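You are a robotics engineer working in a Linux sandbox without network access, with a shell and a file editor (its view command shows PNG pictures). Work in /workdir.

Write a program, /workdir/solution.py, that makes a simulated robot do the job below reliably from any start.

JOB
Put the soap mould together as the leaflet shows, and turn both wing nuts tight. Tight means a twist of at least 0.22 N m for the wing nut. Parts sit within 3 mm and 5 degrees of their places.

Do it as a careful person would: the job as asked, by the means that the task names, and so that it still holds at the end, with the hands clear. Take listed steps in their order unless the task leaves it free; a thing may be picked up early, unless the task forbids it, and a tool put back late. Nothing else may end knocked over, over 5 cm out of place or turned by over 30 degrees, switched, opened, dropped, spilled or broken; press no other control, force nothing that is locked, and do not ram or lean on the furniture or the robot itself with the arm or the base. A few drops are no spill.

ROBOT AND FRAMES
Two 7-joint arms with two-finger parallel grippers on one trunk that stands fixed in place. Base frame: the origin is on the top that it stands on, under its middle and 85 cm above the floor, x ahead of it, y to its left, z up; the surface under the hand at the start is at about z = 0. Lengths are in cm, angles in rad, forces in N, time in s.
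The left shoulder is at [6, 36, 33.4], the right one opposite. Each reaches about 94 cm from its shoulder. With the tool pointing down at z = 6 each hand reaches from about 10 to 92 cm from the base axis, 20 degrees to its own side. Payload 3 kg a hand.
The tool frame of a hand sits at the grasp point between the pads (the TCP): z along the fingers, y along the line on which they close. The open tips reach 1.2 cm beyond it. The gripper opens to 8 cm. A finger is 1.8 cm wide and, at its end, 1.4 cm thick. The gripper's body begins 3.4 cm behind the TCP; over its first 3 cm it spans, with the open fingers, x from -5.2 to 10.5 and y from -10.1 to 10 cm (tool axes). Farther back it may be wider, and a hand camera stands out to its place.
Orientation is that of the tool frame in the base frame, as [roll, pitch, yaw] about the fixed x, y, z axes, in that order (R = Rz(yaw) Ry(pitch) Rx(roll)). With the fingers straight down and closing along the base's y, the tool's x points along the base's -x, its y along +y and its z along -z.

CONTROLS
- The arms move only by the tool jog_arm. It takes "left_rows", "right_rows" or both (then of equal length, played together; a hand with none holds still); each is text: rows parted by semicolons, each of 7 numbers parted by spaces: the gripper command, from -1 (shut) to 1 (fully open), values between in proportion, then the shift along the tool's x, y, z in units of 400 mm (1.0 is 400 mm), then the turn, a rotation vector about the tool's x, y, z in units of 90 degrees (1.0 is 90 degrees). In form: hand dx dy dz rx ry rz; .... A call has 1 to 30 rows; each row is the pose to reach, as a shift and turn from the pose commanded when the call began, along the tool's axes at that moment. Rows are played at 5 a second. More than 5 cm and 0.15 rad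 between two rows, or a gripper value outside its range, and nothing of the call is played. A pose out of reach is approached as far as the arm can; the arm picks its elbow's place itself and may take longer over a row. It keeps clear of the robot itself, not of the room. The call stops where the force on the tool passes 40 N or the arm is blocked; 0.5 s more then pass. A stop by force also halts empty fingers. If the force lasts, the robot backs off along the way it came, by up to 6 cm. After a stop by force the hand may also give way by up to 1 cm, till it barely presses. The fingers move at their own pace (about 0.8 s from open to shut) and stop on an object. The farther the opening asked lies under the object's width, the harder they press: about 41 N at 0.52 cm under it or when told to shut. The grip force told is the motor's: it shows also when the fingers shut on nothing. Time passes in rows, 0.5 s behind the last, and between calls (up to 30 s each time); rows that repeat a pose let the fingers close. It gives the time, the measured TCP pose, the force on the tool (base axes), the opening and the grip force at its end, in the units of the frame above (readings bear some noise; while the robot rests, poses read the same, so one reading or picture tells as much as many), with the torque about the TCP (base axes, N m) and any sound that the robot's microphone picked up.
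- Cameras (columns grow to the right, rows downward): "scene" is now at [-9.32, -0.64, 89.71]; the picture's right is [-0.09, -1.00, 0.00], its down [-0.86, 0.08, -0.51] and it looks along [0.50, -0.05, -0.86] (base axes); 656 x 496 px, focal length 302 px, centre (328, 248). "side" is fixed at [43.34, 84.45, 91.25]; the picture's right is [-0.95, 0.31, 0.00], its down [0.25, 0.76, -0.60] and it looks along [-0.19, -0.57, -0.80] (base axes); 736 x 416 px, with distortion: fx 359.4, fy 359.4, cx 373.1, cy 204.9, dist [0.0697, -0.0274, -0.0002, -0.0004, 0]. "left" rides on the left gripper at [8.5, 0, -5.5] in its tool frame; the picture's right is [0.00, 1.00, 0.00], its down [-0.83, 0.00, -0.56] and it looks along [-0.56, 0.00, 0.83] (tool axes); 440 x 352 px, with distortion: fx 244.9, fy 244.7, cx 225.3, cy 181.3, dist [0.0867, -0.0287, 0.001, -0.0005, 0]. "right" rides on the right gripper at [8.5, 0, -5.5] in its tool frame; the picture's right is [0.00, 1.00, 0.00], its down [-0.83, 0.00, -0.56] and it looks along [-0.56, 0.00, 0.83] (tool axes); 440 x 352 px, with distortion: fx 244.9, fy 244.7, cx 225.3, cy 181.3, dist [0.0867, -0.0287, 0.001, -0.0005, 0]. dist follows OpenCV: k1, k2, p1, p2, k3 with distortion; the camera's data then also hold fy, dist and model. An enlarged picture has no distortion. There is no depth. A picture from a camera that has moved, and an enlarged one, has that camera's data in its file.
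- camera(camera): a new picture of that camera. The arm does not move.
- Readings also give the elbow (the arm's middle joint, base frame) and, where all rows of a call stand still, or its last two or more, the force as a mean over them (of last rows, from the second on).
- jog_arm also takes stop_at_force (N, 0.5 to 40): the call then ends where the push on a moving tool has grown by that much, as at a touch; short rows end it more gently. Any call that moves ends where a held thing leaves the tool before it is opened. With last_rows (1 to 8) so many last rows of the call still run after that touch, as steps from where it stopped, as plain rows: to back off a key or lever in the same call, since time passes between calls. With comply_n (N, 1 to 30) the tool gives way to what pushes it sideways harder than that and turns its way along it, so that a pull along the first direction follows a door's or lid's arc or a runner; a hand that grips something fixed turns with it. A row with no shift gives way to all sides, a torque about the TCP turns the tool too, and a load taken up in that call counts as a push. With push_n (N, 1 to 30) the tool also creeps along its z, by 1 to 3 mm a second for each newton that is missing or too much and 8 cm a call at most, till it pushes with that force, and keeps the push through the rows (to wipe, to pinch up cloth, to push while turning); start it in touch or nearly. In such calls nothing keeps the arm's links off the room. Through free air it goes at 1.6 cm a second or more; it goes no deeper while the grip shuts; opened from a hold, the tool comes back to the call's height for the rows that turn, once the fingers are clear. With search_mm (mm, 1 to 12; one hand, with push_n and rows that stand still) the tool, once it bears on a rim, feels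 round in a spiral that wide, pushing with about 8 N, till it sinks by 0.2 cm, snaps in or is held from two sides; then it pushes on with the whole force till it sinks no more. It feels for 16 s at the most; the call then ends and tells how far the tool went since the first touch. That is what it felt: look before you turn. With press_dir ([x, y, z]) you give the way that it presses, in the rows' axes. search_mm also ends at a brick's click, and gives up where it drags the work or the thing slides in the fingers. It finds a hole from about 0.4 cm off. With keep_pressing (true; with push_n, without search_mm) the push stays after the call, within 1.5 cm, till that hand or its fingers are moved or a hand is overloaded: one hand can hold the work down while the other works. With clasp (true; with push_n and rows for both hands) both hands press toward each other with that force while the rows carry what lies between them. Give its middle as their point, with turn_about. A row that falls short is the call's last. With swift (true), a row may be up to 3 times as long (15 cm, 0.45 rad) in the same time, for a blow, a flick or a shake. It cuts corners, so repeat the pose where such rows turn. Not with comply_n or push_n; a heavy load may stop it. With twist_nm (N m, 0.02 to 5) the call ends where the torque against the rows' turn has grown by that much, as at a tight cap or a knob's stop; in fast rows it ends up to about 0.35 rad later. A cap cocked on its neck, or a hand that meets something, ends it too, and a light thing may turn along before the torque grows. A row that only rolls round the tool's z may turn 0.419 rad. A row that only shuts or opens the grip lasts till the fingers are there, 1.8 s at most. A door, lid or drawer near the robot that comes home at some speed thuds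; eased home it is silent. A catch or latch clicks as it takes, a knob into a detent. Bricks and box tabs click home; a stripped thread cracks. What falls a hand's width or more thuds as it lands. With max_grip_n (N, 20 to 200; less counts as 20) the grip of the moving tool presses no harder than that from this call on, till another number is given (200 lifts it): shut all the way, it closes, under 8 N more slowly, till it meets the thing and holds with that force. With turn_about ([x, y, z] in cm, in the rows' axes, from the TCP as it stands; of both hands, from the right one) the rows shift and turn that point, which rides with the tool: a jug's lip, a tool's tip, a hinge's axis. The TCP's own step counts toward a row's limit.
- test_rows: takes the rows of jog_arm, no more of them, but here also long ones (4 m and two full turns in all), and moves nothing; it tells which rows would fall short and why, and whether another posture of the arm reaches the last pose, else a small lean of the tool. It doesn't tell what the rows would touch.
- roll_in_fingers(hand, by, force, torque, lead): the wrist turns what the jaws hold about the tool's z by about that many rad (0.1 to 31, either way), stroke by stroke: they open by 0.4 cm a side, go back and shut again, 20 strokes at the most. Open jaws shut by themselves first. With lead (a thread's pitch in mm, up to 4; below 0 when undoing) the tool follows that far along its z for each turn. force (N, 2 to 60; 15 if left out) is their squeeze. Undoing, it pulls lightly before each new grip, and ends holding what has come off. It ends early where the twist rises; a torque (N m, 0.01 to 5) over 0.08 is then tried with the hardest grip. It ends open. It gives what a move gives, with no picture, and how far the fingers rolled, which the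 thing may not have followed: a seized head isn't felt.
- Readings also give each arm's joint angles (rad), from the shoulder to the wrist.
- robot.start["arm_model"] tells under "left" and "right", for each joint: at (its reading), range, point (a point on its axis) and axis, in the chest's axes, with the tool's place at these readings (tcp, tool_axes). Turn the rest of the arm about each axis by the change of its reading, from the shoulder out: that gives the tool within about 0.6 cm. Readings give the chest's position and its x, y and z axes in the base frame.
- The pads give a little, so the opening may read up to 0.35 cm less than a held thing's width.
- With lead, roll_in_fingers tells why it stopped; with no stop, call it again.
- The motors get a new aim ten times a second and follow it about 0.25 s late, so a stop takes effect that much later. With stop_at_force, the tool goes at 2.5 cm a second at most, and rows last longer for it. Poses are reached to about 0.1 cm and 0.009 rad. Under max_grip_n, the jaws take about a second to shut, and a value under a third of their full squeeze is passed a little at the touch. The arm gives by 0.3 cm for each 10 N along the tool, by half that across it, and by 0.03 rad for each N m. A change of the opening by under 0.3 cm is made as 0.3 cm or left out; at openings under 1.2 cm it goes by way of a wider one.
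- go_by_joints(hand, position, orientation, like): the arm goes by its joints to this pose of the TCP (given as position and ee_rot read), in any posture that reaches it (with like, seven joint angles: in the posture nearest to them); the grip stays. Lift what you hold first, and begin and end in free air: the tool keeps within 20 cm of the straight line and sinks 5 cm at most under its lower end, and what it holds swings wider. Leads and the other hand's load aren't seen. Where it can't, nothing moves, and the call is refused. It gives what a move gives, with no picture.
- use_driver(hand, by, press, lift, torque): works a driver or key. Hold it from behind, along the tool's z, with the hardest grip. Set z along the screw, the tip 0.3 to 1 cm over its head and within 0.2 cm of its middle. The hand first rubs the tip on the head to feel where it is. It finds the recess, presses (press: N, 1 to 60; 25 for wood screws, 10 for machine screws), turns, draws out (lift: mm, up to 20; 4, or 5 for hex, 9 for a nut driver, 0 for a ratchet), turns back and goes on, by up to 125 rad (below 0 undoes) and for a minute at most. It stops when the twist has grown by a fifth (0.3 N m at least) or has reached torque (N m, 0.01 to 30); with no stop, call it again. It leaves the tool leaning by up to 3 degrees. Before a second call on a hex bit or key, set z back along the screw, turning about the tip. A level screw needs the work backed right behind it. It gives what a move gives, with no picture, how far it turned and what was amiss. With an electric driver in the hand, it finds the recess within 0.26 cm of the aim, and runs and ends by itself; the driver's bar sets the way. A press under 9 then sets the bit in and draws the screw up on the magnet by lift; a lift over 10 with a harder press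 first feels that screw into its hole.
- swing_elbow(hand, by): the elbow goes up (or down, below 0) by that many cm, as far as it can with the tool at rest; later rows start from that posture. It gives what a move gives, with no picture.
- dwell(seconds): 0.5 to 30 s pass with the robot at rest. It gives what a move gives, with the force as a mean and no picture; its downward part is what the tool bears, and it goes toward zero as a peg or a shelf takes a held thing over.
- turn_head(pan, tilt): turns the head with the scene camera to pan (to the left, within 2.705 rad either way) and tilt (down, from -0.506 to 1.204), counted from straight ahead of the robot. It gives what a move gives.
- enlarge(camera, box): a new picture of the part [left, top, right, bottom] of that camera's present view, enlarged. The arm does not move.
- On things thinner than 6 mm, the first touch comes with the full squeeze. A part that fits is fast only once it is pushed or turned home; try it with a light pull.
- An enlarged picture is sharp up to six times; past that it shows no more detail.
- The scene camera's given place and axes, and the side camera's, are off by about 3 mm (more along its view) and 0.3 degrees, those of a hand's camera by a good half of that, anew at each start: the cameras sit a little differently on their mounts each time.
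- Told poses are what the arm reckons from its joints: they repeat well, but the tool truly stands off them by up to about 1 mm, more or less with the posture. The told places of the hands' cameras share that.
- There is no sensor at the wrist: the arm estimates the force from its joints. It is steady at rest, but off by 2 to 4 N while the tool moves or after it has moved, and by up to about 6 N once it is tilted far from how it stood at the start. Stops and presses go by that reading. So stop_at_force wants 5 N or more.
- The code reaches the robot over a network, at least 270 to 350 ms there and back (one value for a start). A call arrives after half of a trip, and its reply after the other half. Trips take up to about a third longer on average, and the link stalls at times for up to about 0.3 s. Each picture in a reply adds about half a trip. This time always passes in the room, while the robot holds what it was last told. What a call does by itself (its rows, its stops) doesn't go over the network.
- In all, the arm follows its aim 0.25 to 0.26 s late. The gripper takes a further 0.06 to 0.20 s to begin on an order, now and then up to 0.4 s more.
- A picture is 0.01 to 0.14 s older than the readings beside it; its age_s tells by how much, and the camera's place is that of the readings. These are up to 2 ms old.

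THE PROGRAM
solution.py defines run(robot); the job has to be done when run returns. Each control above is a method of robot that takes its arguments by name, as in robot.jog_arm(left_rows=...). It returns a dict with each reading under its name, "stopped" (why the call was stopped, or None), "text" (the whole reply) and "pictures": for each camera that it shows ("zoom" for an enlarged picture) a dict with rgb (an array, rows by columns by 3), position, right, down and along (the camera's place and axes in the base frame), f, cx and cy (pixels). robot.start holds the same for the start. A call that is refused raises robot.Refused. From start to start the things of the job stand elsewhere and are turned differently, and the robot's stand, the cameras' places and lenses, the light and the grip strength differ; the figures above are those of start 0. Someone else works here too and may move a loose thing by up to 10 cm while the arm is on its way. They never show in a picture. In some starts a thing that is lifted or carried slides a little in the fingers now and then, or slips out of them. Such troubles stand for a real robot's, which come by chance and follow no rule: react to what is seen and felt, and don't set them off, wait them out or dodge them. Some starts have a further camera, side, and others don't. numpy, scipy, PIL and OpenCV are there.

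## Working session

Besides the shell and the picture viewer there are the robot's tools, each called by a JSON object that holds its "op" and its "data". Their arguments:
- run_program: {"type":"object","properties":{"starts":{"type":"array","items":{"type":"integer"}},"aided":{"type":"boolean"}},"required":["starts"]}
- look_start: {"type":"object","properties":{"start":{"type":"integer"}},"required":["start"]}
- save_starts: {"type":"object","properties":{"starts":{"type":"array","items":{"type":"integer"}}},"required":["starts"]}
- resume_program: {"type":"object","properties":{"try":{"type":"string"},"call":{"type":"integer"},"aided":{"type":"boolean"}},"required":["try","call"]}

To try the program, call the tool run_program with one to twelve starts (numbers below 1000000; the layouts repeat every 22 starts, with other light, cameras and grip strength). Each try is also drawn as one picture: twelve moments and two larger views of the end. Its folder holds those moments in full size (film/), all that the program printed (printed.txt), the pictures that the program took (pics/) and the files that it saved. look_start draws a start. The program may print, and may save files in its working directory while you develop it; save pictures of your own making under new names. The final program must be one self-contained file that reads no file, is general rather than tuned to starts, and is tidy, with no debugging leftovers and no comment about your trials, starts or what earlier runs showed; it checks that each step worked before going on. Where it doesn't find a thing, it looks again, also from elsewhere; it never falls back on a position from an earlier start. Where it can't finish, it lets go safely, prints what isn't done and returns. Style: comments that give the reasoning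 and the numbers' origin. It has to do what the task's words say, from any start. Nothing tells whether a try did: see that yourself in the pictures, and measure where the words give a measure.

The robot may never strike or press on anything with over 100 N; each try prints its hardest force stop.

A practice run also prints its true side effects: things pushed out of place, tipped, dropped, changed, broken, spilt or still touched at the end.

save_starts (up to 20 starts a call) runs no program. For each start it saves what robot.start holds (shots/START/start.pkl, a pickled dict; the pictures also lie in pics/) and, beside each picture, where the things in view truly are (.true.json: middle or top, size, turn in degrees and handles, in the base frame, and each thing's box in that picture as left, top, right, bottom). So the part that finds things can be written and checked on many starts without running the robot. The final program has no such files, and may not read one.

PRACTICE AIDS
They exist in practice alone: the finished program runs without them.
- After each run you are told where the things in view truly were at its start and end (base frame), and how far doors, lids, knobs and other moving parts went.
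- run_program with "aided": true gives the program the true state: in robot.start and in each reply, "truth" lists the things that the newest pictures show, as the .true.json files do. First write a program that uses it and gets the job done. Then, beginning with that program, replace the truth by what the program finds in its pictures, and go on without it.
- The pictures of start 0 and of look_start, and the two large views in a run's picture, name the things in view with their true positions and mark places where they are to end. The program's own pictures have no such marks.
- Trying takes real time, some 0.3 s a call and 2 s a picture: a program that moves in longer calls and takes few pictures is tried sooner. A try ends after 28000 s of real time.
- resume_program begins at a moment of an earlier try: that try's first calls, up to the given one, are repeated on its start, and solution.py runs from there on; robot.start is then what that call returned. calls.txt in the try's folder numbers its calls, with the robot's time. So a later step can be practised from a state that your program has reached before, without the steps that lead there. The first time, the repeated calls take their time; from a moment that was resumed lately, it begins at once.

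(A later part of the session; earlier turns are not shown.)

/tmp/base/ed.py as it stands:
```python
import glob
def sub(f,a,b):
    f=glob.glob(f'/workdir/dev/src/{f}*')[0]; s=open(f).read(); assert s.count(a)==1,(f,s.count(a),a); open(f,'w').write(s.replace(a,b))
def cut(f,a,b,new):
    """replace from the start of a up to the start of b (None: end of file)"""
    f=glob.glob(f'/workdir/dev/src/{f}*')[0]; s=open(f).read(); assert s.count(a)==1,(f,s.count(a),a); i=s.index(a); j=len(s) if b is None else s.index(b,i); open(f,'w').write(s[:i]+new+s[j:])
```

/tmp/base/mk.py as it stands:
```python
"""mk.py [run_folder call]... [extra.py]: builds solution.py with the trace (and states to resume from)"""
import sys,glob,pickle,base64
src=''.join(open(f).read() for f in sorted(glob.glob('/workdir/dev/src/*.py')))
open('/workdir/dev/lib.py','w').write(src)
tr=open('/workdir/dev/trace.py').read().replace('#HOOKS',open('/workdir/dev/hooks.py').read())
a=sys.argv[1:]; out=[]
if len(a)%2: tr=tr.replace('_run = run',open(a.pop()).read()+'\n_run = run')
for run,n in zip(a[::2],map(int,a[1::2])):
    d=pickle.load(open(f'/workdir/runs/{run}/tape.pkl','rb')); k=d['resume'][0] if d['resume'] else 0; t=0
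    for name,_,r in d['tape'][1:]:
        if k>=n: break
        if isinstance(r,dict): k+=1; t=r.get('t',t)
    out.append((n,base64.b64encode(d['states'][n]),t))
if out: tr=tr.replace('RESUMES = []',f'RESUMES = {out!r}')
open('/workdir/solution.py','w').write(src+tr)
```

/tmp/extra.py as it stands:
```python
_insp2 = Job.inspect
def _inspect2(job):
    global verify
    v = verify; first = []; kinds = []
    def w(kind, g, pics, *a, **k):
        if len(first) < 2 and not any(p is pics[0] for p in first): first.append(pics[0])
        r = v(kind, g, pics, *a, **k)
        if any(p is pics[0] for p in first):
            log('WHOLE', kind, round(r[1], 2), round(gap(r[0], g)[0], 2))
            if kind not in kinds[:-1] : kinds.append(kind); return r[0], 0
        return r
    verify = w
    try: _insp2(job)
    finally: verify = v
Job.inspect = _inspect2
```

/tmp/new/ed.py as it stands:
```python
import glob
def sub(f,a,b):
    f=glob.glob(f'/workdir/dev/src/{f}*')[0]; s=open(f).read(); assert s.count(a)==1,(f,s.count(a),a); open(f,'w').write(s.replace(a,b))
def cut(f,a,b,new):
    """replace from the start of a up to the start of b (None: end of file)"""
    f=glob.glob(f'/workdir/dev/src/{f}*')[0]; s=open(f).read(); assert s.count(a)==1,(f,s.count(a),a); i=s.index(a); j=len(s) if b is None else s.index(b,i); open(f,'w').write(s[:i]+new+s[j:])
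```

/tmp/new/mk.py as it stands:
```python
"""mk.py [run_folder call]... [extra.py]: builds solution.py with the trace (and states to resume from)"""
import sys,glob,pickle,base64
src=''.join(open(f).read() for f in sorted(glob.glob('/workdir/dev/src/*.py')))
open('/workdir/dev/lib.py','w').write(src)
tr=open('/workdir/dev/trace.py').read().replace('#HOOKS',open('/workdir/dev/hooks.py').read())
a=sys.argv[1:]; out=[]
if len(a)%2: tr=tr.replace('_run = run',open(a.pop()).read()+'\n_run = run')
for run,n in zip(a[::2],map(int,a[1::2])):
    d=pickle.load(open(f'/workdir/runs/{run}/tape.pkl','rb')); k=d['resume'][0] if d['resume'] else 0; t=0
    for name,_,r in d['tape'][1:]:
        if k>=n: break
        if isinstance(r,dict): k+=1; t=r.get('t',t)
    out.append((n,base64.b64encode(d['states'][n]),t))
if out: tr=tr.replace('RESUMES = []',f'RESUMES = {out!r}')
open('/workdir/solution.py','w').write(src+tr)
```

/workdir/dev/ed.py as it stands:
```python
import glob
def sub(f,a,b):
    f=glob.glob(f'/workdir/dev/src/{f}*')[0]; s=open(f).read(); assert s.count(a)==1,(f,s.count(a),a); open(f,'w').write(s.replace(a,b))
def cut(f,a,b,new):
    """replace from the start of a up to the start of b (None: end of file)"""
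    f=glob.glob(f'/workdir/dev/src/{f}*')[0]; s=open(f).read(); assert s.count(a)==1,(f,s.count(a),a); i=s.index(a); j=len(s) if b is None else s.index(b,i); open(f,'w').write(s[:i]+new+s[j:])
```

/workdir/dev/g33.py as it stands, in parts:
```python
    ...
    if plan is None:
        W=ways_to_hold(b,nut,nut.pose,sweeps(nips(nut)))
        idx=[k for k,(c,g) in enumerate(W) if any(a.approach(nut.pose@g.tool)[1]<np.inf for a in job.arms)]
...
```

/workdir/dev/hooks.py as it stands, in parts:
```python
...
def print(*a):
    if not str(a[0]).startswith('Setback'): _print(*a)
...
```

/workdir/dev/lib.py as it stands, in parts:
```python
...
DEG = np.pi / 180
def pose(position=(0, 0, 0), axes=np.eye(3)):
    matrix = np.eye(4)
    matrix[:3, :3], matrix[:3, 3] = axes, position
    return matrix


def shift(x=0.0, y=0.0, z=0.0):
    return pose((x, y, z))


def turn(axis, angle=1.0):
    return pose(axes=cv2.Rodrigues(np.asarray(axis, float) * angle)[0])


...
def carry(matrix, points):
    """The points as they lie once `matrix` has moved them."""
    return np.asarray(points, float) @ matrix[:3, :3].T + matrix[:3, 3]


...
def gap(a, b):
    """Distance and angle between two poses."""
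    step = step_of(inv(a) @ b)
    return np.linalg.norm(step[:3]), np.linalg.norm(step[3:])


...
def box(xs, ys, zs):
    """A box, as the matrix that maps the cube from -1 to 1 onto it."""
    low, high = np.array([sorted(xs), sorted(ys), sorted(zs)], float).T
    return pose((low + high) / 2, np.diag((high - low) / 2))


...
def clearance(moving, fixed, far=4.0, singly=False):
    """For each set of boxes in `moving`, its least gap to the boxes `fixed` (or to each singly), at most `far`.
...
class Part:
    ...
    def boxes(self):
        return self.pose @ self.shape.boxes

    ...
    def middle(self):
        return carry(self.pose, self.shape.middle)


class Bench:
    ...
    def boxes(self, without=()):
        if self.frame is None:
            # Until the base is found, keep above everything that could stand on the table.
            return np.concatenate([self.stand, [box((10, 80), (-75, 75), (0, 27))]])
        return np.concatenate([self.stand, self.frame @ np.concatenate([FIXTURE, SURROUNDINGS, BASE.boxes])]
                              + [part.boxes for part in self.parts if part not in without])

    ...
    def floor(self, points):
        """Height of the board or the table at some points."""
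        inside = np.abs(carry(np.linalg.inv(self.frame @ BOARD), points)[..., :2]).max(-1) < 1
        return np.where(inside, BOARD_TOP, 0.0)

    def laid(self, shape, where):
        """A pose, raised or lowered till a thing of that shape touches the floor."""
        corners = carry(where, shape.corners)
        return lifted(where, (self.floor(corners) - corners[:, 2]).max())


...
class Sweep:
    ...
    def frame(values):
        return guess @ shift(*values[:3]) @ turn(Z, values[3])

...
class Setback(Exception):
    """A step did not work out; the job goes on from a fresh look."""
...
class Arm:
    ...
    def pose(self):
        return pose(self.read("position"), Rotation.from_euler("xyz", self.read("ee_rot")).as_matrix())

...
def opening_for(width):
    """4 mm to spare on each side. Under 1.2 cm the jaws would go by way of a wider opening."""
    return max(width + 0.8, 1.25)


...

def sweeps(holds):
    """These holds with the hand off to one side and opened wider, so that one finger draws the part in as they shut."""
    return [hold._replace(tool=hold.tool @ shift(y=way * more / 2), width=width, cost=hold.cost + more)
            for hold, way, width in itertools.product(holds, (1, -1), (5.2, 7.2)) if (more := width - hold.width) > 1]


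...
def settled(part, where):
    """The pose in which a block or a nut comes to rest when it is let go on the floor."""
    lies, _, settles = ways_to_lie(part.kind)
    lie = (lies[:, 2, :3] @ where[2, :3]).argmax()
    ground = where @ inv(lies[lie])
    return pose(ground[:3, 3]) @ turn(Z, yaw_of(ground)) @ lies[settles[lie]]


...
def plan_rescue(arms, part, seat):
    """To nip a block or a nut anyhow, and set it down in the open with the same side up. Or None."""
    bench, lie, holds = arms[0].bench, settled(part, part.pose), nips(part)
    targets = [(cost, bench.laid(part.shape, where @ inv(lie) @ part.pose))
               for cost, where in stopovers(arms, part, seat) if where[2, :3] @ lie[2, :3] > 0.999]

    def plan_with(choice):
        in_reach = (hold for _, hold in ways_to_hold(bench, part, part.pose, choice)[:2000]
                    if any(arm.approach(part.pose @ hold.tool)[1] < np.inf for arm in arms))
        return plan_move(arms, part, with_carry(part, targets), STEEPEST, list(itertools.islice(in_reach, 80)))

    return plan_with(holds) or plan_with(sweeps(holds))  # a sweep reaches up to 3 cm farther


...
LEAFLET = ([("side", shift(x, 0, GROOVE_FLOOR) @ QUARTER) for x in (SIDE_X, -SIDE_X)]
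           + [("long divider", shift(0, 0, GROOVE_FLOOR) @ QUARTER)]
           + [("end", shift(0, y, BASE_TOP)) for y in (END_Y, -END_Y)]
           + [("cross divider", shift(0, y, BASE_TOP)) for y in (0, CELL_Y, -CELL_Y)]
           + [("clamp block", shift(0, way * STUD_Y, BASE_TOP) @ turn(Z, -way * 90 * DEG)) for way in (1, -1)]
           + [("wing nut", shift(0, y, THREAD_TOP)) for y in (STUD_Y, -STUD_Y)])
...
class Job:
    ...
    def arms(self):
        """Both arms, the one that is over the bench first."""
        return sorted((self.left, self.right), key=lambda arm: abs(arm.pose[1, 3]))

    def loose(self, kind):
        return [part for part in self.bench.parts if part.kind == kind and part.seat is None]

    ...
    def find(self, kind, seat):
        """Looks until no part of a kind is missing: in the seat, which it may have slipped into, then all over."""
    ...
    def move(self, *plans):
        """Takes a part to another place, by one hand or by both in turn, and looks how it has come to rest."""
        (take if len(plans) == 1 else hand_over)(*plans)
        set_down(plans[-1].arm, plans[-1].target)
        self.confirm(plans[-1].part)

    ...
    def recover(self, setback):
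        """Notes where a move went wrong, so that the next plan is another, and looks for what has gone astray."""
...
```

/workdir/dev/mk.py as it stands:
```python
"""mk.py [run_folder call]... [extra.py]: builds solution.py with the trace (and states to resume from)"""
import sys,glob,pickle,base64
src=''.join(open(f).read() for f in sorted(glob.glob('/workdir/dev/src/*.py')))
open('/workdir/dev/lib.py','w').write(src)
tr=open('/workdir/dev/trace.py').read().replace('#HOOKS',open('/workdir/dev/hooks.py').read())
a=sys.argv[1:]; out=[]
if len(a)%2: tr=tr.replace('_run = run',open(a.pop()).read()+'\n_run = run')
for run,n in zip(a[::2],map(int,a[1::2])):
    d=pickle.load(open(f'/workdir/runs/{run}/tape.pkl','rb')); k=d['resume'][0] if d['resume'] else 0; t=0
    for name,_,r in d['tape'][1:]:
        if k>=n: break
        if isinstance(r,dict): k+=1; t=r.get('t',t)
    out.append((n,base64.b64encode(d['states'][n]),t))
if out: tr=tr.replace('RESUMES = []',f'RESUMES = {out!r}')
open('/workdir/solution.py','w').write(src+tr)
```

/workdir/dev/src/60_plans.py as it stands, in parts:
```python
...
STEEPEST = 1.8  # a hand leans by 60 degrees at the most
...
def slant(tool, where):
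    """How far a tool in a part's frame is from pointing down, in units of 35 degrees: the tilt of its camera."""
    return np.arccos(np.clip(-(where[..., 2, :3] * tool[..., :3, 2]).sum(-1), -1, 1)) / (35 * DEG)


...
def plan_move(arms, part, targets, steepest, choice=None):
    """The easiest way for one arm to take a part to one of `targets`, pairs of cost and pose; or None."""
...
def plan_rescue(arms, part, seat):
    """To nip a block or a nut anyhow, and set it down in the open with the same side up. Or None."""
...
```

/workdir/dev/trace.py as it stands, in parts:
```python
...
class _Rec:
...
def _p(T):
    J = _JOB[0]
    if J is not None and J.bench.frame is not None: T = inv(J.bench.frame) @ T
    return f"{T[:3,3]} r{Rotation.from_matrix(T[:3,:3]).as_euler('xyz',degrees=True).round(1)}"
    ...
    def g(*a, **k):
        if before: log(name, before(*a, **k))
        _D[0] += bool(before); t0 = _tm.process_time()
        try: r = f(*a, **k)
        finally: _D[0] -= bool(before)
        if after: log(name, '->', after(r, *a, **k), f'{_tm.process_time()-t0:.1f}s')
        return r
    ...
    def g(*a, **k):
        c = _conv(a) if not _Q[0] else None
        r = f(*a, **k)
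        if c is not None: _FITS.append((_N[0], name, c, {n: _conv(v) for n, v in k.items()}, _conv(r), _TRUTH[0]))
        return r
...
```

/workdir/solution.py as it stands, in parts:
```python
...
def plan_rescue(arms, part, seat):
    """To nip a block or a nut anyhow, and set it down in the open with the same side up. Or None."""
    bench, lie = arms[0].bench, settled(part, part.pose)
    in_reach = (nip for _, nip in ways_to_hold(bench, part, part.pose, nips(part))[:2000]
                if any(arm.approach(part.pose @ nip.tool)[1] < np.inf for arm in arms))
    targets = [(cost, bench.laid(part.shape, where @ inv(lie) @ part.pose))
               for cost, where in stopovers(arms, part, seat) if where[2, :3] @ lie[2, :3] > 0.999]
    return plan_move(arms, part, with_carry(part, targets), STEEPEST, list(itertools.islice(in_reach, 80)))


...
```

```bash
cd /workdir && cat > dev/x_sweep.py <<'EOF'
_nips0 = nips; _sweeps0 = sweeps
def _assemble(self):
    global nips, sweeps
    seat = LEAFLET[10][1]
    for k in range(6):
        try:
            self.find('wing nut', seat)
            part = sorted(self.loose('wing nut'), key=lambda p: len(p.visited) + 2 * abs(p.pose[2, 2]))[0]
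            w = (5.2, 7.2)[k % 2]
            nips = lambda p: [g for g in _sweeps0(_nips0(p)) if g.width == w and (k < 2 or slant(g.tool, p.pose) > 0.8)][::3]
            plan = plan_rescue(self.arms, part, seat)
            print('SWEEP', k, _p(part.pose), plan.arm.side, plan.grasp.width, round(plan.cost, 1), 'slant', slant(plan.grasp.tool, part.pose).round(1), '->', _p(plan.target))
            self.move(plan)
            print('   found' if part in self.bench.parts else '   not confirmed', _p(part.pose))
        except Setback as e:
            self.recover(e)
    raise Setback('test over')
Job.assemble = _assemble
EOF
python dev/mk.py dev/x_sweep.py && grep -n "def recognise" -A32 dev/src/35_search.py
```

```text
184:def recognise(part, pictures, bench):
185-    """The pose near its last known one in which a part best fits close pictures, and how well."""
186-    kind, shape, hiders = part.kind, part.shape, bench.hiders()
187-    # A board that falls on the mould tips off it, and ends up lower and to one side of where it struck.
188-    lower = part.middle - 3 * Z
189-    points = [point for point in (lower, *around(lower, 3)) if point[2] > -1.5] if part.is_board else [part.middle]
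190-    middles, turns, scores = map(np.concatenate, zip(*[
191-        locate(kind, pictures, likely_turns(kind, resting=False), point, bench) for point in points]))
192-
193-    def fit_from(centred):
194-        return verify(kind, centred @ pose(-shape.middle), pictures, hiders)
195-
196-    def evidence(fit):
197-        """Counts the edges that show: seen from above, a board's plain edge would pass for its notched one."""
198-        return (fit[1] - 0.35) * sum(len(picture.edges_of(shape, fit[0], hiders)[0]) for picture in pictures) ** 0.7
199-
200-    fits = [verify(kind, part.pose, pictures, hiders)]
201-    for _ in range(8):
202-        best = scores.argmax()
203-        fits.append(fit_from(pose(middles[best], turns[best])))
204-        scores[(turns * turns[best]).sum((1, 2)) > 1 + 2 * np.cos(12 * DEG)] = -1
205-    # Its long edges fit as well where it is a little off along them, or the other way up.
206-    for moves in ((shift(0.5), shift(-0.5)), (turn(X, np.pi), turn(Y, np.pi))):
207-        best = max(fits, key=evidence)[0] @ pose(shape.middle)
208-        fits += [fit_from(best @ move) for move in moves]
209-    return max(fits, key=evidence)
210-
211-
212-def find_base(picture):
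213-    """The mould's frame as one picture from high above tells it, and how well that fits."""
214-    turns = Rotation.from_euler("z", np.arange(-45, 46, 3)[:, None] * DEG).as_matrix()
215-    point = picture.eye * (1, 1, 0) + BASE.middle
216-    scores, rays = Sweep(picture, "base", point, 22, Bench()).slide(turns, point)
```

{"op": "run_program", "data": {"starts": [257,233]}}

```text
start 257: the program ran to its end; ended at 214 s after 95 calls; force stops 1, the hardest at 40 N; side effects: none; picture: runs/072_start257/film.png
truly, at the start (base frame, cm): mould side middle [28.3, 28.8, 3.7], turned 0.0 degrees; mould side middle [28.3, 21.0, 3.7], turned 0.0 degrees; long divider middle [28.3, 24.9, 3.7], turned 0.0 degrees; mould end middle [30.3, -13.7, 3.4], turned 0.0 degrees; mould end middle [30.3, -17.0, 3.4], turned 0.0 degrees; cross divider middle [30.3, -19.9, 3.4], turned 0.0 degrees; cross divider middle [30.3, -22.6, 3.4], turned 0.0 degrees; cross divider middle [30.3, -25.3, 3.4], turned 0.0 degrees; clamp block middle [18.1, 13.2, 3.6], turned -90.0 degrees; clamp block middle [20.4, -8.9, 3.6], turned 82.0 degrees; wing nut middle [18.3, -24.0, 1.7], turned 43.0 degrees; wing nut middle [14.3, -19.0, 0.8], turned 52.0 degrees; sprayer pump handle middle [58.0, 7.0, 24.1], slid to 0.0 (shut 0.0, open 9.0); stain spray trigger middle [45.3, 20.3, 18.3], turned to -0.0 degrees (shut 0.0, open 18.0); sprayer trigger button middle [58.0, 1.2, 21.0], slid to -0.0 (shut 0.0, open 0.4); shutter crank middle [65.1, -23.0, 38.4], turned to 0.0 degrees (shut 0.0, open 360.0)
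truly, at the end (base frame, cm): mould side middle [28.3, 28.8, 3.7], turned 0.0 degrees; mould side middle [28.3, 21.0, 3.7], turned 0.0 degrees; long divider middle [28.3, 24.9, 3.7], turned 0.0 degrees; mould end middle [30.3, -13.7, 3.4], turned 0.0 degrees; mould end middle [30.3, -17.0, 3.4], turned 0.0 degrees; cross divider middle [30.3, -19.9, 3.4], turned 0.0 degrees; cross divider middle [30.3, -22.6, 3.4], turned 0.0 degrees; cross divider middle [30.3, -25.3, 3.4], turned 0.0 degrees; clamp block middle [18.1, 13.2, 3.6], turned -90.0 degrees; clamp block middle [20.4, -9.0, 3.6], turned 81.0 degrees; wing nut middle [18.4, -23.9, 1.7], turned 43.0 degrees; wing nut middle [18.4, -4.8, 1.7], turned 128.0 degrees; detergent pump middle [59.0, 78.0, 22.9], slid to -0.0 (shut 0.0, open 1.3); softener pump middle [59.0, 64.0, 22.9], slid to -0.0 (shut 0.0, open 1.3); water pitcher middle [23.6, 79.0, 8.5], turned -125.0 degrees; hand-crank washer lid middle [47.8, 105.0, 24.0], turned to -0.0 degrees (shut 0.0, open 100.0)
truly, parts that move: sprayer pump handle slides from 0 (shut) to 90 (open) mm: 0 at the start, 0 to 0 on the way, 0 at the end; stain spray trigger turns from 0 (shut) to 18 (open) degrees: -0 at the start, -0 to -0 on the way, -0 at the end; sprayer trigger button slides from 0 (shut) to 4 (open) mm: -0 at the start, -0 to -0 on the way, -0 at the end; shutter crank turns from 0 (shut) to 360 (open) degrees: 0 at the start, 0 to 0 on the way, 0 at the end; soap flaker crank turns from 0 (shut) to 360 (open) degrees: 0 at the start, 0 to 0 on the way, 0 at the end; grater drum turns from 0 (shut) to 360 (open) degrees: 0 at the start, 0 to 0 on the way, 0 at the end; flake drawer slides from 0 (shut) to 80 (open) mm: 0 at the start, 0 to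 0 on the way, 0 at the end; softener pump slides from 0 (shut) to 13 (open) mm: -0 at the start, -0 to -0 on the way, -0 at the end
SWEEP 0 [-18.17 -21.45   0.85] r[ 90.  -16.   50.3] left 5.2 24.8 slant 0.3 -> [-13.    -4.04   1.75] r[ 90. -16. 180.]
SWEEP 1 [-12.39  -6.36   1.75] r[  90.    16.  -114.6] right 7.2 22.8 slant 0.3 -> [-13.52  -3.9    1.75] r[ 90.  16. 150.]
Not done: 'NoneType' object has no attribute 'arm'. Steps left: side, side, long divider, end, end, cross divider, cross divider, cross divider, clamp block, clamp block, wing nut, wing nut.
calls 95 t 213.4 cpu 41 MB 332

start 233: the program ran to its end; ended at 378 s after 172 calls; force stops 0; side effects: none; picture: runs/072_start233/film.png
truly, at the start (base frame, cm): mould side middle [33.3, 18.8, 3.7], turned 0.0 degrees; mould side middle [33.3, 11.0, 3.7], turned 0.0 degrees; long divider middle [33.3, 14.9, 3.7], turned 0.0 degrees; mould end middle [35.3, -23.7, 3.4], turned 0.0 degrees; mould end middle [18.8, -26.8, 3.0], turned -6.0 degrees; cross divider middle [35.3, -29.9, 3.4], turned 0.0 degrees; cross divider middle [35.3, -32.6, 3.4], turned 0.0 degrees; cross divider middle [35.3, -35.3, 3.4], turned 0.0 degrees; clamp block middle [23.1, 3.2, 3.6], turned -90.0 degrees; clamp block middle [23.1, -4.8, 3.6], turned -90.0 degrees; wing nut middle [22.1, -19.9, 1.7], turned -158.0 degrees; wing nut middle [25.0, -33.7, 1.7], turned 96.0 degrees; sprayer pump handle middle [63.0, -3.0, 24.1], slid to 0.0 (shut 0.0, open 9.0); stain spray trigger middle [50.3, 10.3, 18.3], turned to -0.0 degrees (shut 0.0, open 18.0); shutter crank middle [70.1, -33.0, 38.4], turned to 0.0 degrees (shut 0.0, open 360.0); stain spray middle [53.5, 10.8, 11.8], turned -170.0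 degrees
truly, at the end (base frame, cm): mould side middle [33.3, 18.8, 3.7], turned 0.0 degrees; mould side middle [33.3, 11.0, 3.7], turned 0.0 degrees; long divider middle [33.3, 14.9, 3.7], turned 0.0 degrees; mould end middle [35.3, -23.7, 3.4], turned 0.0 degrees; mould end middle [18.8, -26.8, 3.0], turned -6.0 degrees; cross divider middle [35.3, -29.9, 3.4], turned 0.0 degrees; cross divider middle [35.5, -32.6, 3.4], turned 1.0 degrees; cross divider middle [35.3, -35.3, 3.4], turned 0.0 degrees; clamp block middle [23.1, 3.1, 3.6], turned -90.0 degrees; clamp block middle [23.1, -4.9, 3.6], turned -90.0 degrees; wing nut middle [21.1, -9.0, 1.7], turned -49.0 degrees; wing nut middle [14.6, -15.5, 0.8], turned 157.0 degrees; hand-crank washer lid middle [52.8, 95.0, 24.0], turned to -0.0 degrees (shut 0.0, open 100.0); water pitcher middle [28.6, 69.0, 8.5], turned -125.0 degrees; detergent pump middle [64.0, 68.0, 22.9], slid to -0.0 (shut 0.0, open 1.3); grater drum middle [38.0, -48.0, 13.5], turned to 0.0 degrees (shut 0.0, open 360.0)
truly, parts that move: sprayer pump handle slides from 0 (shut) to 90 (open) mm: 0 at the start, 0 to 0 on the way, 0 at the end; stain spray trigger turns from 0 (shut) to 18 (open) degrees: -0 at the start, -0 to -0 on the way, -0 at the end; shutter crank turns from 0 (shut) to 360 (open) degrees: 0 at the start, 0 to 0 on the way, 0 at the end; soap flaker crank turns from 0 (shut) to 360 (open) degrees: 0 at the start, 0 to 0 on the way, 0 at the end; grater drum turns from 0 (shut) to 360 (open) degrees: 0 at the start, 0 to 0 on the way, 0 at the end; flake drawer slides from 0 (shut) to 80 (open) mm: 0 at the start, 0 to 0 on the way, 0 at the end; hand-crank washer lid turns from 0 (shut) to 100 (open) degrees: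 -0 at the start, -0 to -0 on the way, -0 at the end; washer crank turns from 0 (shut) to 360 (open) degrees: -0 at the start, -0 to -0 on the way, -0 at the end
SWEEP 0 [-12.81 -27.17   1.74] r[90.1  0.8 95.8] left 5.2 20.4 slant 0.0 -> [-23.9   -9.51   0.84] r[ 90.1   0.8 120. ]
   found [-23.41  -6.85   0.83] r[90.  16.  51.4]
SWEEP 1 [-14.24 -14.2    1.74] r[  89.8    0.1 -157.9] left 7.2 18.7 slant 0.0 -> [-12.48 -15.9    1.74] r[  89.8    0.1 -150. ]
   found [-13.65 -16.27   1.74] r[  90.   -16.  -139.8]
SWEEP 2 [-23.41  -6.85   0.83] r[90.  16.  51.4] left 5.2 18.9 slant 0.9 -> [-23.52  -9.9    0.83] r[ 90.  16. 150.]
   found [-24.43  -9.92   0.83] r[ 90.   16.  149.7]
SWEEP 3 [-13.65 -16.27   1.74] r[  90.   -16.  -139.8] left 7.2 20.8 slant 0.9 -> [-12.48 -15.9    1.74] r[  90.  -16. -150.]
   found [-15.16 -15.35   1.74] r[  90.    16.  -167.3]
SWEEP 4 [-24.43  -9.92   0.83] r[ 90.   16.  149.7] left 5.2 18.5 slant 0.9 -> [-23.52  -9.9    0.83] r[ 90.  16. 150.]
   found [-22.51  -9.66   0.83] r[ 90.  16. 158.]
SWEEP 5 [-15.16 -15.35   1.74] r[  90.    16.  -167.3] left 7.2 21.7 slant 0.9 -> [-13.    -1.97   1.74] r[90. 16.  0.]
   found [-14.73  -1.52   1.74] r[ 90.  -16.  -48.3]
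Not done: test over. Steps left: side, side, long divider, end, end, cross divider, cross divider, cross divider, clamp block, clamp block, wing nut, wing nut.
calls 172 t 377.7 cpu 59 MB 306
```

```bash
cd /workdir && P="." W=190 dev/lg 072_start257 | sed -n 30,140p
```

```text
 30 63.2 recognise -> 0.73 [-18.28 -21.56 0.64] r[ 86.8 -18.4 51.1] 0.9s
 30 63.2 calibrate right
 31 66.3 . go_ l [16.98 -7.32 10.99] F [ 1.2 0. -0.6] M [-0.07 0. 0.18] w 8.0 
 32 69.7 . go_ l [27.85 47.86 32.63] F [-0.1 -0.6 -0.6] M [ 0.13 -0.28 0.06] w 8.0 
 33 72.1 . go_ l [33.32 75.4 43.44] F [-0.5 0.1 -0.4] M [ 0.04 -0.2 -0.05] w 8.0 
 34 75.2 . go_ r [ 30.95 -49.09 36.81] F [ 1. -0.5 -0.9] M [-0.06 -0.09 0.01] w 8.0 
 35 78.7 . go_ r [26.14 3.36 23.53] F [2.2 0.1 0.6] M [-0.06 -0.11 0.15] w 8.0 
 37 82.6 . go_ r [31.74 -3.59 23.11] F [1.6 0. 2.4] M [-0.21 -0.17 0.08] w 8.0 
 39 87.2 . go_ r [31.72 -2.31 23.6 ] F [ 1.1 -0.7 -0.6] M [-0.16 0.11 -0.04] w 8.0 
 40 87.2 calibrate -> [31.74 3.22 -0.05] 0.02 [ 0.08 -0.05 -0.09 0.18 -0.03 -0.03] 0.5s
 40 87.2 plan_rescue -> c24.8 8.9s
 40 87.2 take left nut c24.8 at[ 1.55 1.26 -0.71] w5.20 tilt 10->10 from [-18.17 -21.45 0.85] r[ 90. -16. 50.3] to [-13. -4.04 1.75] r[ 90. -16. 180.]
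 41 99.3 . go_ r [ 32.49 -38.84 33.52] F [ 1.6 1.4 -1.1] M [ 0.03 0.1 -0.06] w 8.0 
 42 101.6 . go_ r [ 33.27 -75.37 43.51] F [-0.5 0.2 0.3] M [-0.15 -0.09 0.12] w 8.0 
 43 103.0 . jog l [33.29 75.37 43.44] F [-0.1 1.3 0.1] M [-0.06 0.07 0.04] w 6.01 
 44 105.5 . go_ l [28.89 46.84 34.45] F [-0.9 0.9 -0.3] M [-0.12 -0.07 0.18] w 6.01 
 45 109.0 . go_ l [ 20.23 -10.17 16.41] F [-0.4 -0.2 -0.9] M [ 0.12 -0.13 0.13] w 6.01 
 46 110.6 . go_ l [ 13.79 -16.94 7.42] F [ 1. 1.6 -0.4] M [-0.18 0.22 0.31] w 6.01 
 47 110.6 fit_pose -> nut 0.70 [-18.28 -21.45 0.84] r[ 89.8 -16.1 50.9] moved [-0.07 0.02 -0.08 -0.02 0.52 0.07] 0.0s
 48 113.3 . jog l [ 13.64 -16.91 4.91] F [ 0.7 0.3 -0.6] M [ 0.03 -0.02 0.24] w 6.01 {'stop_at_force': 8} 
 49 115.2 . jog l [ 13.66 -16.88 3.05] F [ 0.3 -0.1 -1.1] M [-0.1 0.02 0.1 ] w 6.01 {'stop_at_force': 8} 
 50 118.0 . jog l [ 13.62 -16.91 2.23] F [ 0.4 0.6 -1.3] M [-0.03 -0.03 0.27] w 6.01 {'stop_at_force': 14} 
 51 119.9 . jog l [ 13.62 -16.92 2.24] F [ 0.2 0.7 -1.1] M [-0.03 -0.06 0.28] w 1.15 
 52 121.5 . jog l [ 13.6 -16.85 5.13] F [ 0.8 0.2 -0.8] M [-0.06 0.09 -0.08] w 1.15 
 52 121.5 set_down [-13. -4.04 1.75] r[ 90. -16. 180.]
 53 122.8 . go_ l [ 13.58 -16.86 9.12] F [ 1. 0.6 -1.5] M [-0.17 0.08 -0.12] w 1.15 
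 54 126.6 . go_ l [18.09 -8.85 12.42] F [-0.5 1.5 -0.8] M [-0.12 -0.13 0.05] w 1.12 
 55 130.1 . go_ l [22.17 -1.83 15.56] F [ 0.8 0.5 -0.7] M [-0.05 0.17 0.03] w 0.0 stopped (left hand): the held thing left the tool; the commanded pose is now the measured 
 55 130.1 recover SETBACK the left arm was stopped on its way: stopped (left hand): the held thing left the tool; the commanded pose is now the measured one
 56 131.5 . jog l [22.18 -1.83 15.55] F [ 0.8 0.5 -0.8] M [-0.06 0.18 0.02] w 1.21 
 57 133.3 . go_ l [22.55 -6.69 12.69] F [-0.5 0.6 -1.2] M [0.05 0.05 0.13] w 1.21 
 59 137.3 . go_ l [22.89 -2.79 13.5 ] F [1. 0.8 0.1] M [-0.18 0.04 0.04] w 1.21 
 60 137.3 recognise nut [22.9 0.12 3.13]
 60 137.3 recognise -> 0.23 [-12.2 -5.55 4.45] r[129.4 23. 99.7] 1.0s
 61 140.6 . go_ l [31.75 11.79 20.07] F [ 0.2 1.2 -0.1] M [-0.2 -0.04 -0.03] w 1.21 
 63 144.1 . go_ l [32.15 7.88 19.28] F [ 1.2 1.1 -0.7] M [-0.14 0.24 -0.01] w 1.21 
 64 144.1 recognise nut [31.74 14.67 9.69]
 64 144.1 recognise -> 0.15 [ 0.39 10.54 9.74] r[ 87.9 -71.2 -135.6] 1.0s
 65 148.2 . go_ l [34.92 -3.02 40.75] F [ 2.7 1.5 -1.7] M [0.01 0.45 0.16] w 1.21 
 69 148.2 sightings nut
 69 148.2 sightings -> [([19.1, -3.1, 0.6], 0.68), ([32.8, 36.8, 2.2], 0.4), ([49.0, -5.9, 0.1], 0.34), ([46.7, 5.5, 0.9], 0.33), ([41.1, 8.2, 2.0], 0.33)] 3.0s
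 70 155.8 . go_ l [20.67 -4.21 11.11] F [ 1.9 -0.5 -0.9] M [0.15 0.27 0.04] w 1.21 
 72 159.2 . go_ l [23.83 -6.37 10.33] F [ 0.2 0.5 -0.4] M [-0.05 0.01 0.12] w 1.21 
 73 159.2 recognise nut [18.13 -2.68 0.75]
 73 159.2 recognise -> 0.70 [-12.38 -6.36 1.58] r[ 89.4 15.9 -114.7] 1.1s
 73 159.2 plan_rescue -> c22.8 5.1s
 73 159.2 take right nut c22.8 at[1.38 1.06 1.71] w7.20 tilt 10->10 from [-12.39 -6.36 1.75] r[ 90. 16. -114.6] to [-13.52 -3.9 1.75] r[ 90. 16. 150.]
 74 167.1 . go_ l [23.79 -6.34 14.38] F [ 0.3 1.5 -0.5] M [-0.06 -0.04 0.01] w 1.21 
 75 170.3 . go_ l [30.1 48.11 33.72] F [0.7 1.6 0.5] M [-0.13 -0.11 0.05] w 1.21 
 76 172.7 . go_ l [33.29 75.37 43.47] F [ 0.4 0.8 -0.7] M [ 0.01 -0.08 0.06] w 1.21 
 77 173.9 . jog r [ 33.26 -75.31 43.48] F [ 1.2 -0.3 -0.1] M [-0.17 0.01 0.14] w 8.0 
 78 176.3 . go_ r [ 27.84 -51.49 34.76] F [ 1.9 -1. -0.8] M [-0.05 -0.01 0.18] w 8.0 
 79 179.2 . go_ r [17.08 -3.91 17.34] F [0.9 0.2 0.8] M [ 0.11 -0.11 0.1 ] w 8.0 
 80 181.2 . go_ r [17.07 -3.88 7.3 ] F [ 1. 0.8 -1.6] M [0.06 0.08 0.14] w 8.0 
 81 181.2 fit_pose -> nut 0.69 [-12.28 -6.49 1.74] r[ 90. 16.1 -115.1] moved [ 0.07 0.02 -0.15 0.15 -0.55 -0.11] 0.0s
 82 184.0 . jog r [17.18 -4.02 4.86] F [1.6 1.5 0.2] M [-0.34 0.08 0.03] w 8.0 {'stop_at_force': 8} 
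 83 185.8 . jog r [17.27 -3.99 2.88] F [-0.6 0.2 0.6] M [ 0.01 -0.15 0.12] w 8.0 {'stop_at_force': 8} 
 84 188.6 . jog r [17.19 -3.99 2.27] F [ 0.6 -2. 5.8] M [ 0.3 -0.1 0.17] w 7.97 {'stop_at_force': 14} 
 85 190.0 . jog r [17.17 -4.02 2.28] F [ 2. -0.5 0.8] M [-0.1 -0.09 -0.02] w 4.9 stopped in row 1 (right hand): the force on the tool passed its limit at 40 N (the reading 
 86 191.9 . jog r [17.2 -4.01 4.24] F [ 0.1 0.6 -0.8] M [-0.11 -0.06 0.04] w 0.0 
 86 191.9 recover SETBACK the nut is not in the fingers
 87 193.5 . jog r [17.2 -4.02 4.24] F [ 0.3 0.5 -0.8] M [-0.11 -0.04 0.04] w 1.21 
 88 194.9 . jog r [17.17 -3.99 8.27] F [1.2 0.3 0.5] M [-0.04 0.01 0.03] w 1.21 
 89 196.7 . go_ r [22.85 3.34 10.7 ] F [ 1.3 -0.2 -1.7] M [-0.22 -0.03 0.01] w 1.21 
 91 199.8 . go_ r [17.89 4.65 10.71] F [ 1.9 -1.9 -1.1] M [0.03 0.09 0. ] w 1.21 
 92 199.8 recognise nut [18.53 -2.85 1.66]
 92 199.8 recognise -> 0.75 [-12.52 -7.36 1.66] r[ 88.9 15.6 -52.1] 1.0s
 92 199.8 plan_rescue -> NONE 5.1s
 93 207.9 . jog r [17.86 4.66 14.73] F [ 0.4 -1.4 0.1] M [-0.09 -0.08 -0.05] w 1.21 
 94 211.1 . go_ r [ 28.13 -48.66 33.87] F [ 1.6 -0.1 0.3] M [ 0. 0.15 -0.04] w 1.21 
 95 213.4 . go_ r [ 33.3 -75.33 43.46] F [2.1 1. 0. ] M [-0.17 0.1 0.07] w 1.21 
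```

View /workdir/runs/072_start257/film.png

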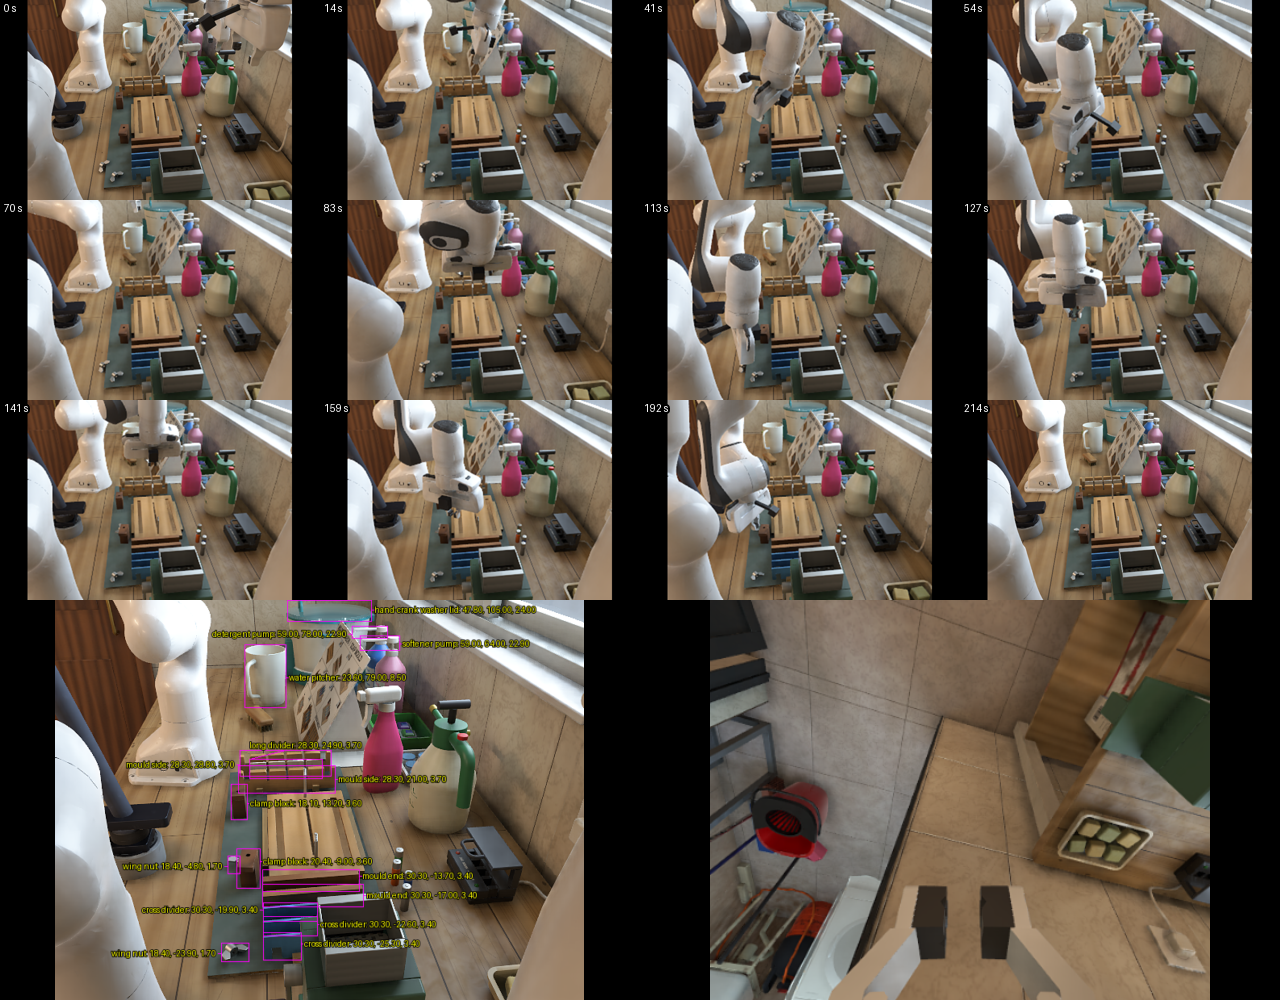

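```bash
cd /workdir && grep -n "def clearance" -A28 dev/src/10_geometry.py; grep -n "def carry" -A6 dev/src/10_geometry.py; grep -n "def box" -A8 dev/src/10_geometry.py
```

```text
27:def carry(matrix, points):
28-    """The points as they lie once `matrix` has moved them."""
29-    return np.asarray(points, float) @ matrix[:3, :3].T + matrix[:3, 3]
30-
31-
32-def unit(vectors):
33-    return vectors / np.maximum(np.linalg.norm(vectors, axis=-1, keepdims=True), 1e-9)
```

```bash
cd /workdir && grep -hn "^def clearance" -A30 dev/src/*.py; grep -hn "^def box" -A8 dev/src/*.py
```

```text
17:def clearance(moving, fixed, far=4.0, singly=False):
18-    """For each set of boxes in `moving`, its least gap to the boxes `fixed` (or to each singly), at most `far`.
19-
20-    Two boxes are apart by at least the widest gap along a face's normal or across
21-    two of their edges (the separating axis theorem).
22-    """
23-    boxes = moving.reshape(-1, 4, 4)
24-    gaps = np.full((len(boxes), len(fixed) if singly else 1), float(far))
25-    for first in range(0, len(boxes), 1000):  # in lots, to spare memory
26-        lot = boxes[first:first + 1000]
27-        spans = [np.abs(each[:, :3, :3]).sum(2) for each in (lot, fixed)]
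28-        rough = np.abs(lot[:, None, :3, 3] - fixed[:, :3, 3]) - spans[0][:, None] - spans[1]
29-        mine, theirs = np.nonzero((rough < far).all(2))
30-        a, b = (each[:, :3, :3].transpose(0, 2, 1) for each in (lot[mine], fixed[theirs]))
31-        across = cross(unit(a)[:, :, None], unit(b)[:, None]).reshape(-1, 9, 3) + 1e-6 * Z
32-        ways = unit(np.concatenate([a, b, across], 1))
33-        offset = (lot[mine, :3, 3] - fixed[theirs, :3, 3])[..., None]
34-        extent = np.abs(ways @ np.concatenate([a, b], 1).transpose(0, 2, 1)).sum(2)
35-        np.minimum.at(gaps, (first + mine, theirs * singly), (np.abs(ways @ offset)[..., 0] - extent).max(1))
36-    gaps = gaps.reshape(*moving.shape[:-2], gaps.shape[1]).min(-2)
37-    return gaps if singly else gaps.min(-1)
38-
39-
40-def prism(outline, axis, low, high):
41-    """A convex outline drawn out along an axis, as the corners of its two ends."""
42-    return np.array([np.insert(np.array(outline, float), axis, end, axis=1) for end in (low, high)])
43-
44-
45-def slab(xs, ys, zs):
46-    return prism([(xs[0], ys[0]), (xs[1], ys[0]), (xs[1], ys[1]), (xs[0], ys[1])], 2, *zs)
47-
5:def box(xs, ys, zs):
6-    """A box, as the matrix that maps the cube from -1 to 1 onto it."""
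7-    low, high = np.array([sorted(xs), sorted(ys), sorted(zs)], float).T
8-    return pose((low + high) / 2, np.diag((high - low) / 2))
9-
10-
11-def post(x, y, radius, height):
12-    """Four boxes that make an eight-sided post round a cylinder."""
13-    arm = box((-radius, radius), (-0.42 * radius, 0.42 * radius), (0, height))
```

```bash
cd /workdir && cat > /tmp/edit.py <<'EOF'
from ed import *
sub('60','''def sweeps(holds):
    """These holds with the hand off to one side and opened wider, so that one finger draws the part in as they shut."""
    return [hold._replace(tool=hold.tool @ shift(y=way * more / 2), width=width, cost=hold.cost + more)
            for hold, way, width in itertools.product(holds, (1, -1), (5.2, 7.2)) if (more := width - hold.width) > 1]
''','''def sweeps(bench, part):
    """Nips with the hand off to one side and opened wider, so that one finger draws the part in as they shut."""
    found, centred = [], nips(part)
    for width in (5.2, 7.2):
        holds = [nip._replace(tool=nip.tool @ shift(y=way * more / 2), width=width, cost=nip.cost + more)
                 for nip in centred if (more := width - nip.width) > 1 for way in (1, -1)]
        between = (part.pose @ np.reshape([hold.tool for hold in holds], (-1, 4, 4))
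                   @ box((-0.9, 0.9), (-opening_for(width) / 2, opening_for(width) / 2), (-2, 1.2)))
        # Nothing else may be between the fingers, nor the edge of the board, on which a tip would catch.
        level = np.equal(*(bench.floor(between[:, :3, 3] + way * between[:, :3, 1]) for way in (1, -1)))
        found += itertools.compress(holds, level & (clearance(between[:, None], bench.boxes((part,)), 1) > 0.04))
    return found
''')
sub('60','''    bench, lie, holds = arms[0].bench, settled(part, part.pose), nips(part)
''','''    bench, lie = arms[0].bench, settled(part, part.pose)
''')
sub('60','''    return plan_with(holds) or plan_with(sweeps(holds))  # a sweep reaches up to 3 cm farther
''','''    return plan_with(nips(part)) or plan_with(sweeps(bench, part))  # a sweep gets up to 3 cm farther into a corner
''')
EOF
PYTHONPATH=dev:$PYTHONPATH python /tmp/edit.py && sed -i 's/sweeps(nips(nut))/sweeps(b,nut)/' dev/g33.py && cat dev/src/*.py > dev/lib.py
(timeout 560 dev/py dev/g33.py 0 > /tmp/a0.txt 2>&1 &) ; sleep 3; timeout 560 dev/py dev/g33.py 1 > /tmp/a1.txt 2>&1; sleep 5; cat /tmp/a0.txt /tmp/a1.txt | grep -v "w[1-3]\."
```

```text
31.75 3.1 16.9 -29.7 z0.8 yaw -1 - ways 0 reach 0 first [] 17s
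36.7 -1.8 12.2 -27.5 z0.8 yaw -28 left w5.2 c26.3 -> [ 25.6 -22.2   1.7]  8s
36.7 -1.8 16.5 -30.9 z0.8 yaw 54 left w5.2 c21.1 -> [ 15.6 -23.1   0.8]  9s
31.75 3.1 16.8 -29.5 z0.8 yaw 83 left w5.2 c26.3 -> [ 18.  -18.7   1.7]  8s
31.75 3.1 14.3 -29.7 z0.8 yaw -156 left w5.2 c28.8 -> [  8.1 -18.6   0.8]  7s
31.75 3.1 16.9 -29.7 z0.8 yaw -1 - ways 0 reach 0 first [] 17s
36.7 -1.8 24.2 -35.6 z0.8 yaw -86 left w5.2 c21.2 -> [ 23.5 -23.7   1.7]  11s
31.75 3.1 17.4 -30.3 z0.8 yaw 169 - ways 0 reach 0 first [] 9s
36.7 -1.8 13.8 -29.2 z0.8 yaw 115 - ways 0 reach 0 first [] 8s
31.75 3.1 16.9 -29.6 z0.8 yaw -66 left w7.2 c27.1 -> [ 22.1 -18.7   1.7]  8s
31.75 3.1 16.1 -30.5 z0.8 yaw 81 - ways 0 reach 0 first [] 7s
31.75 3.1 14.9 -30.9 z0.8 yaw -16 - ways 0 reach 0 first [] 6s
```

```bash
cd /workdir && cat > dev/x_sweep.py <<'EOF'
_nips0 = nips; _sweeps0 = sweeps; _in = [False]
def nips(p): return _nips0(p) if _in[0] else []
def sweeps(b, p):
    _in[0] = True
    try: return _sweeps0(b, p)
    finally: _in[0] = False
def _assemble(self):
    seat, b = LEAFLET[10][1], self.bench
    rng = np.random.default_rng(int(abs(b.frame[0, 3]) * 1e4))
    for k in range(4):
        try:
            self.find('wing nut', seat)
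            part = max(self.loose('wing nut'), key=lambda p: p.middle[1])
            # lay it as deep into the corner as any plain hold gets
            lie = pose(axes=part.pose[:3, :3]) @ pose(-part.shape.middle)
            targets = [(3 * y + 0.8 * x + 100 + rng.random(), b.laid(part.shape, shift(x, y, 1) @ turn(Z, a * 30 * DEG) @ lie))
                       for x in (12, 14, 16, 18) for y in (-27, -28.5, -30, -31.5) for a in range(12)]
            targets = [t for t in targets if carry(t[1], part.shape.middle)[2] < 1.2 and clearance(t[1] @ part.shape.boxes, b.stand[1:]) > 0.3]
            plan = plan_move(self.arms, part, targets, STEEPEST)
            if plan:
                self.move(plan)
                self.find('wing nut', seat)
                part = min(self.loose('wing nut'), key=lambda p: gap(p.pose, plan.target)[0])
            plan = plan_rescue(self.arms, part, seat)
            print('SWEEP', k, part.middle.round(1), plan and (plan.arm.side, plan.grasp.width, round(plan.cost, 1), 'slant', slant(plan.grasp.tool, part.pose).round(1), '->', plan.target[:3, 3].round(1)))
            if plan:
                self.move(plan)
                print('   found' if part in b.parts else '   not confirmed', part.middle.round(1))
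        except Setback as e:
            print('   SB', str(e)[:70])
            self.recover(e)
    raise Setback('test over')
Job.assemble = _assemble
EOF
python dev/mk.py dev/x_sweep.py
```

```text
(no output)
```

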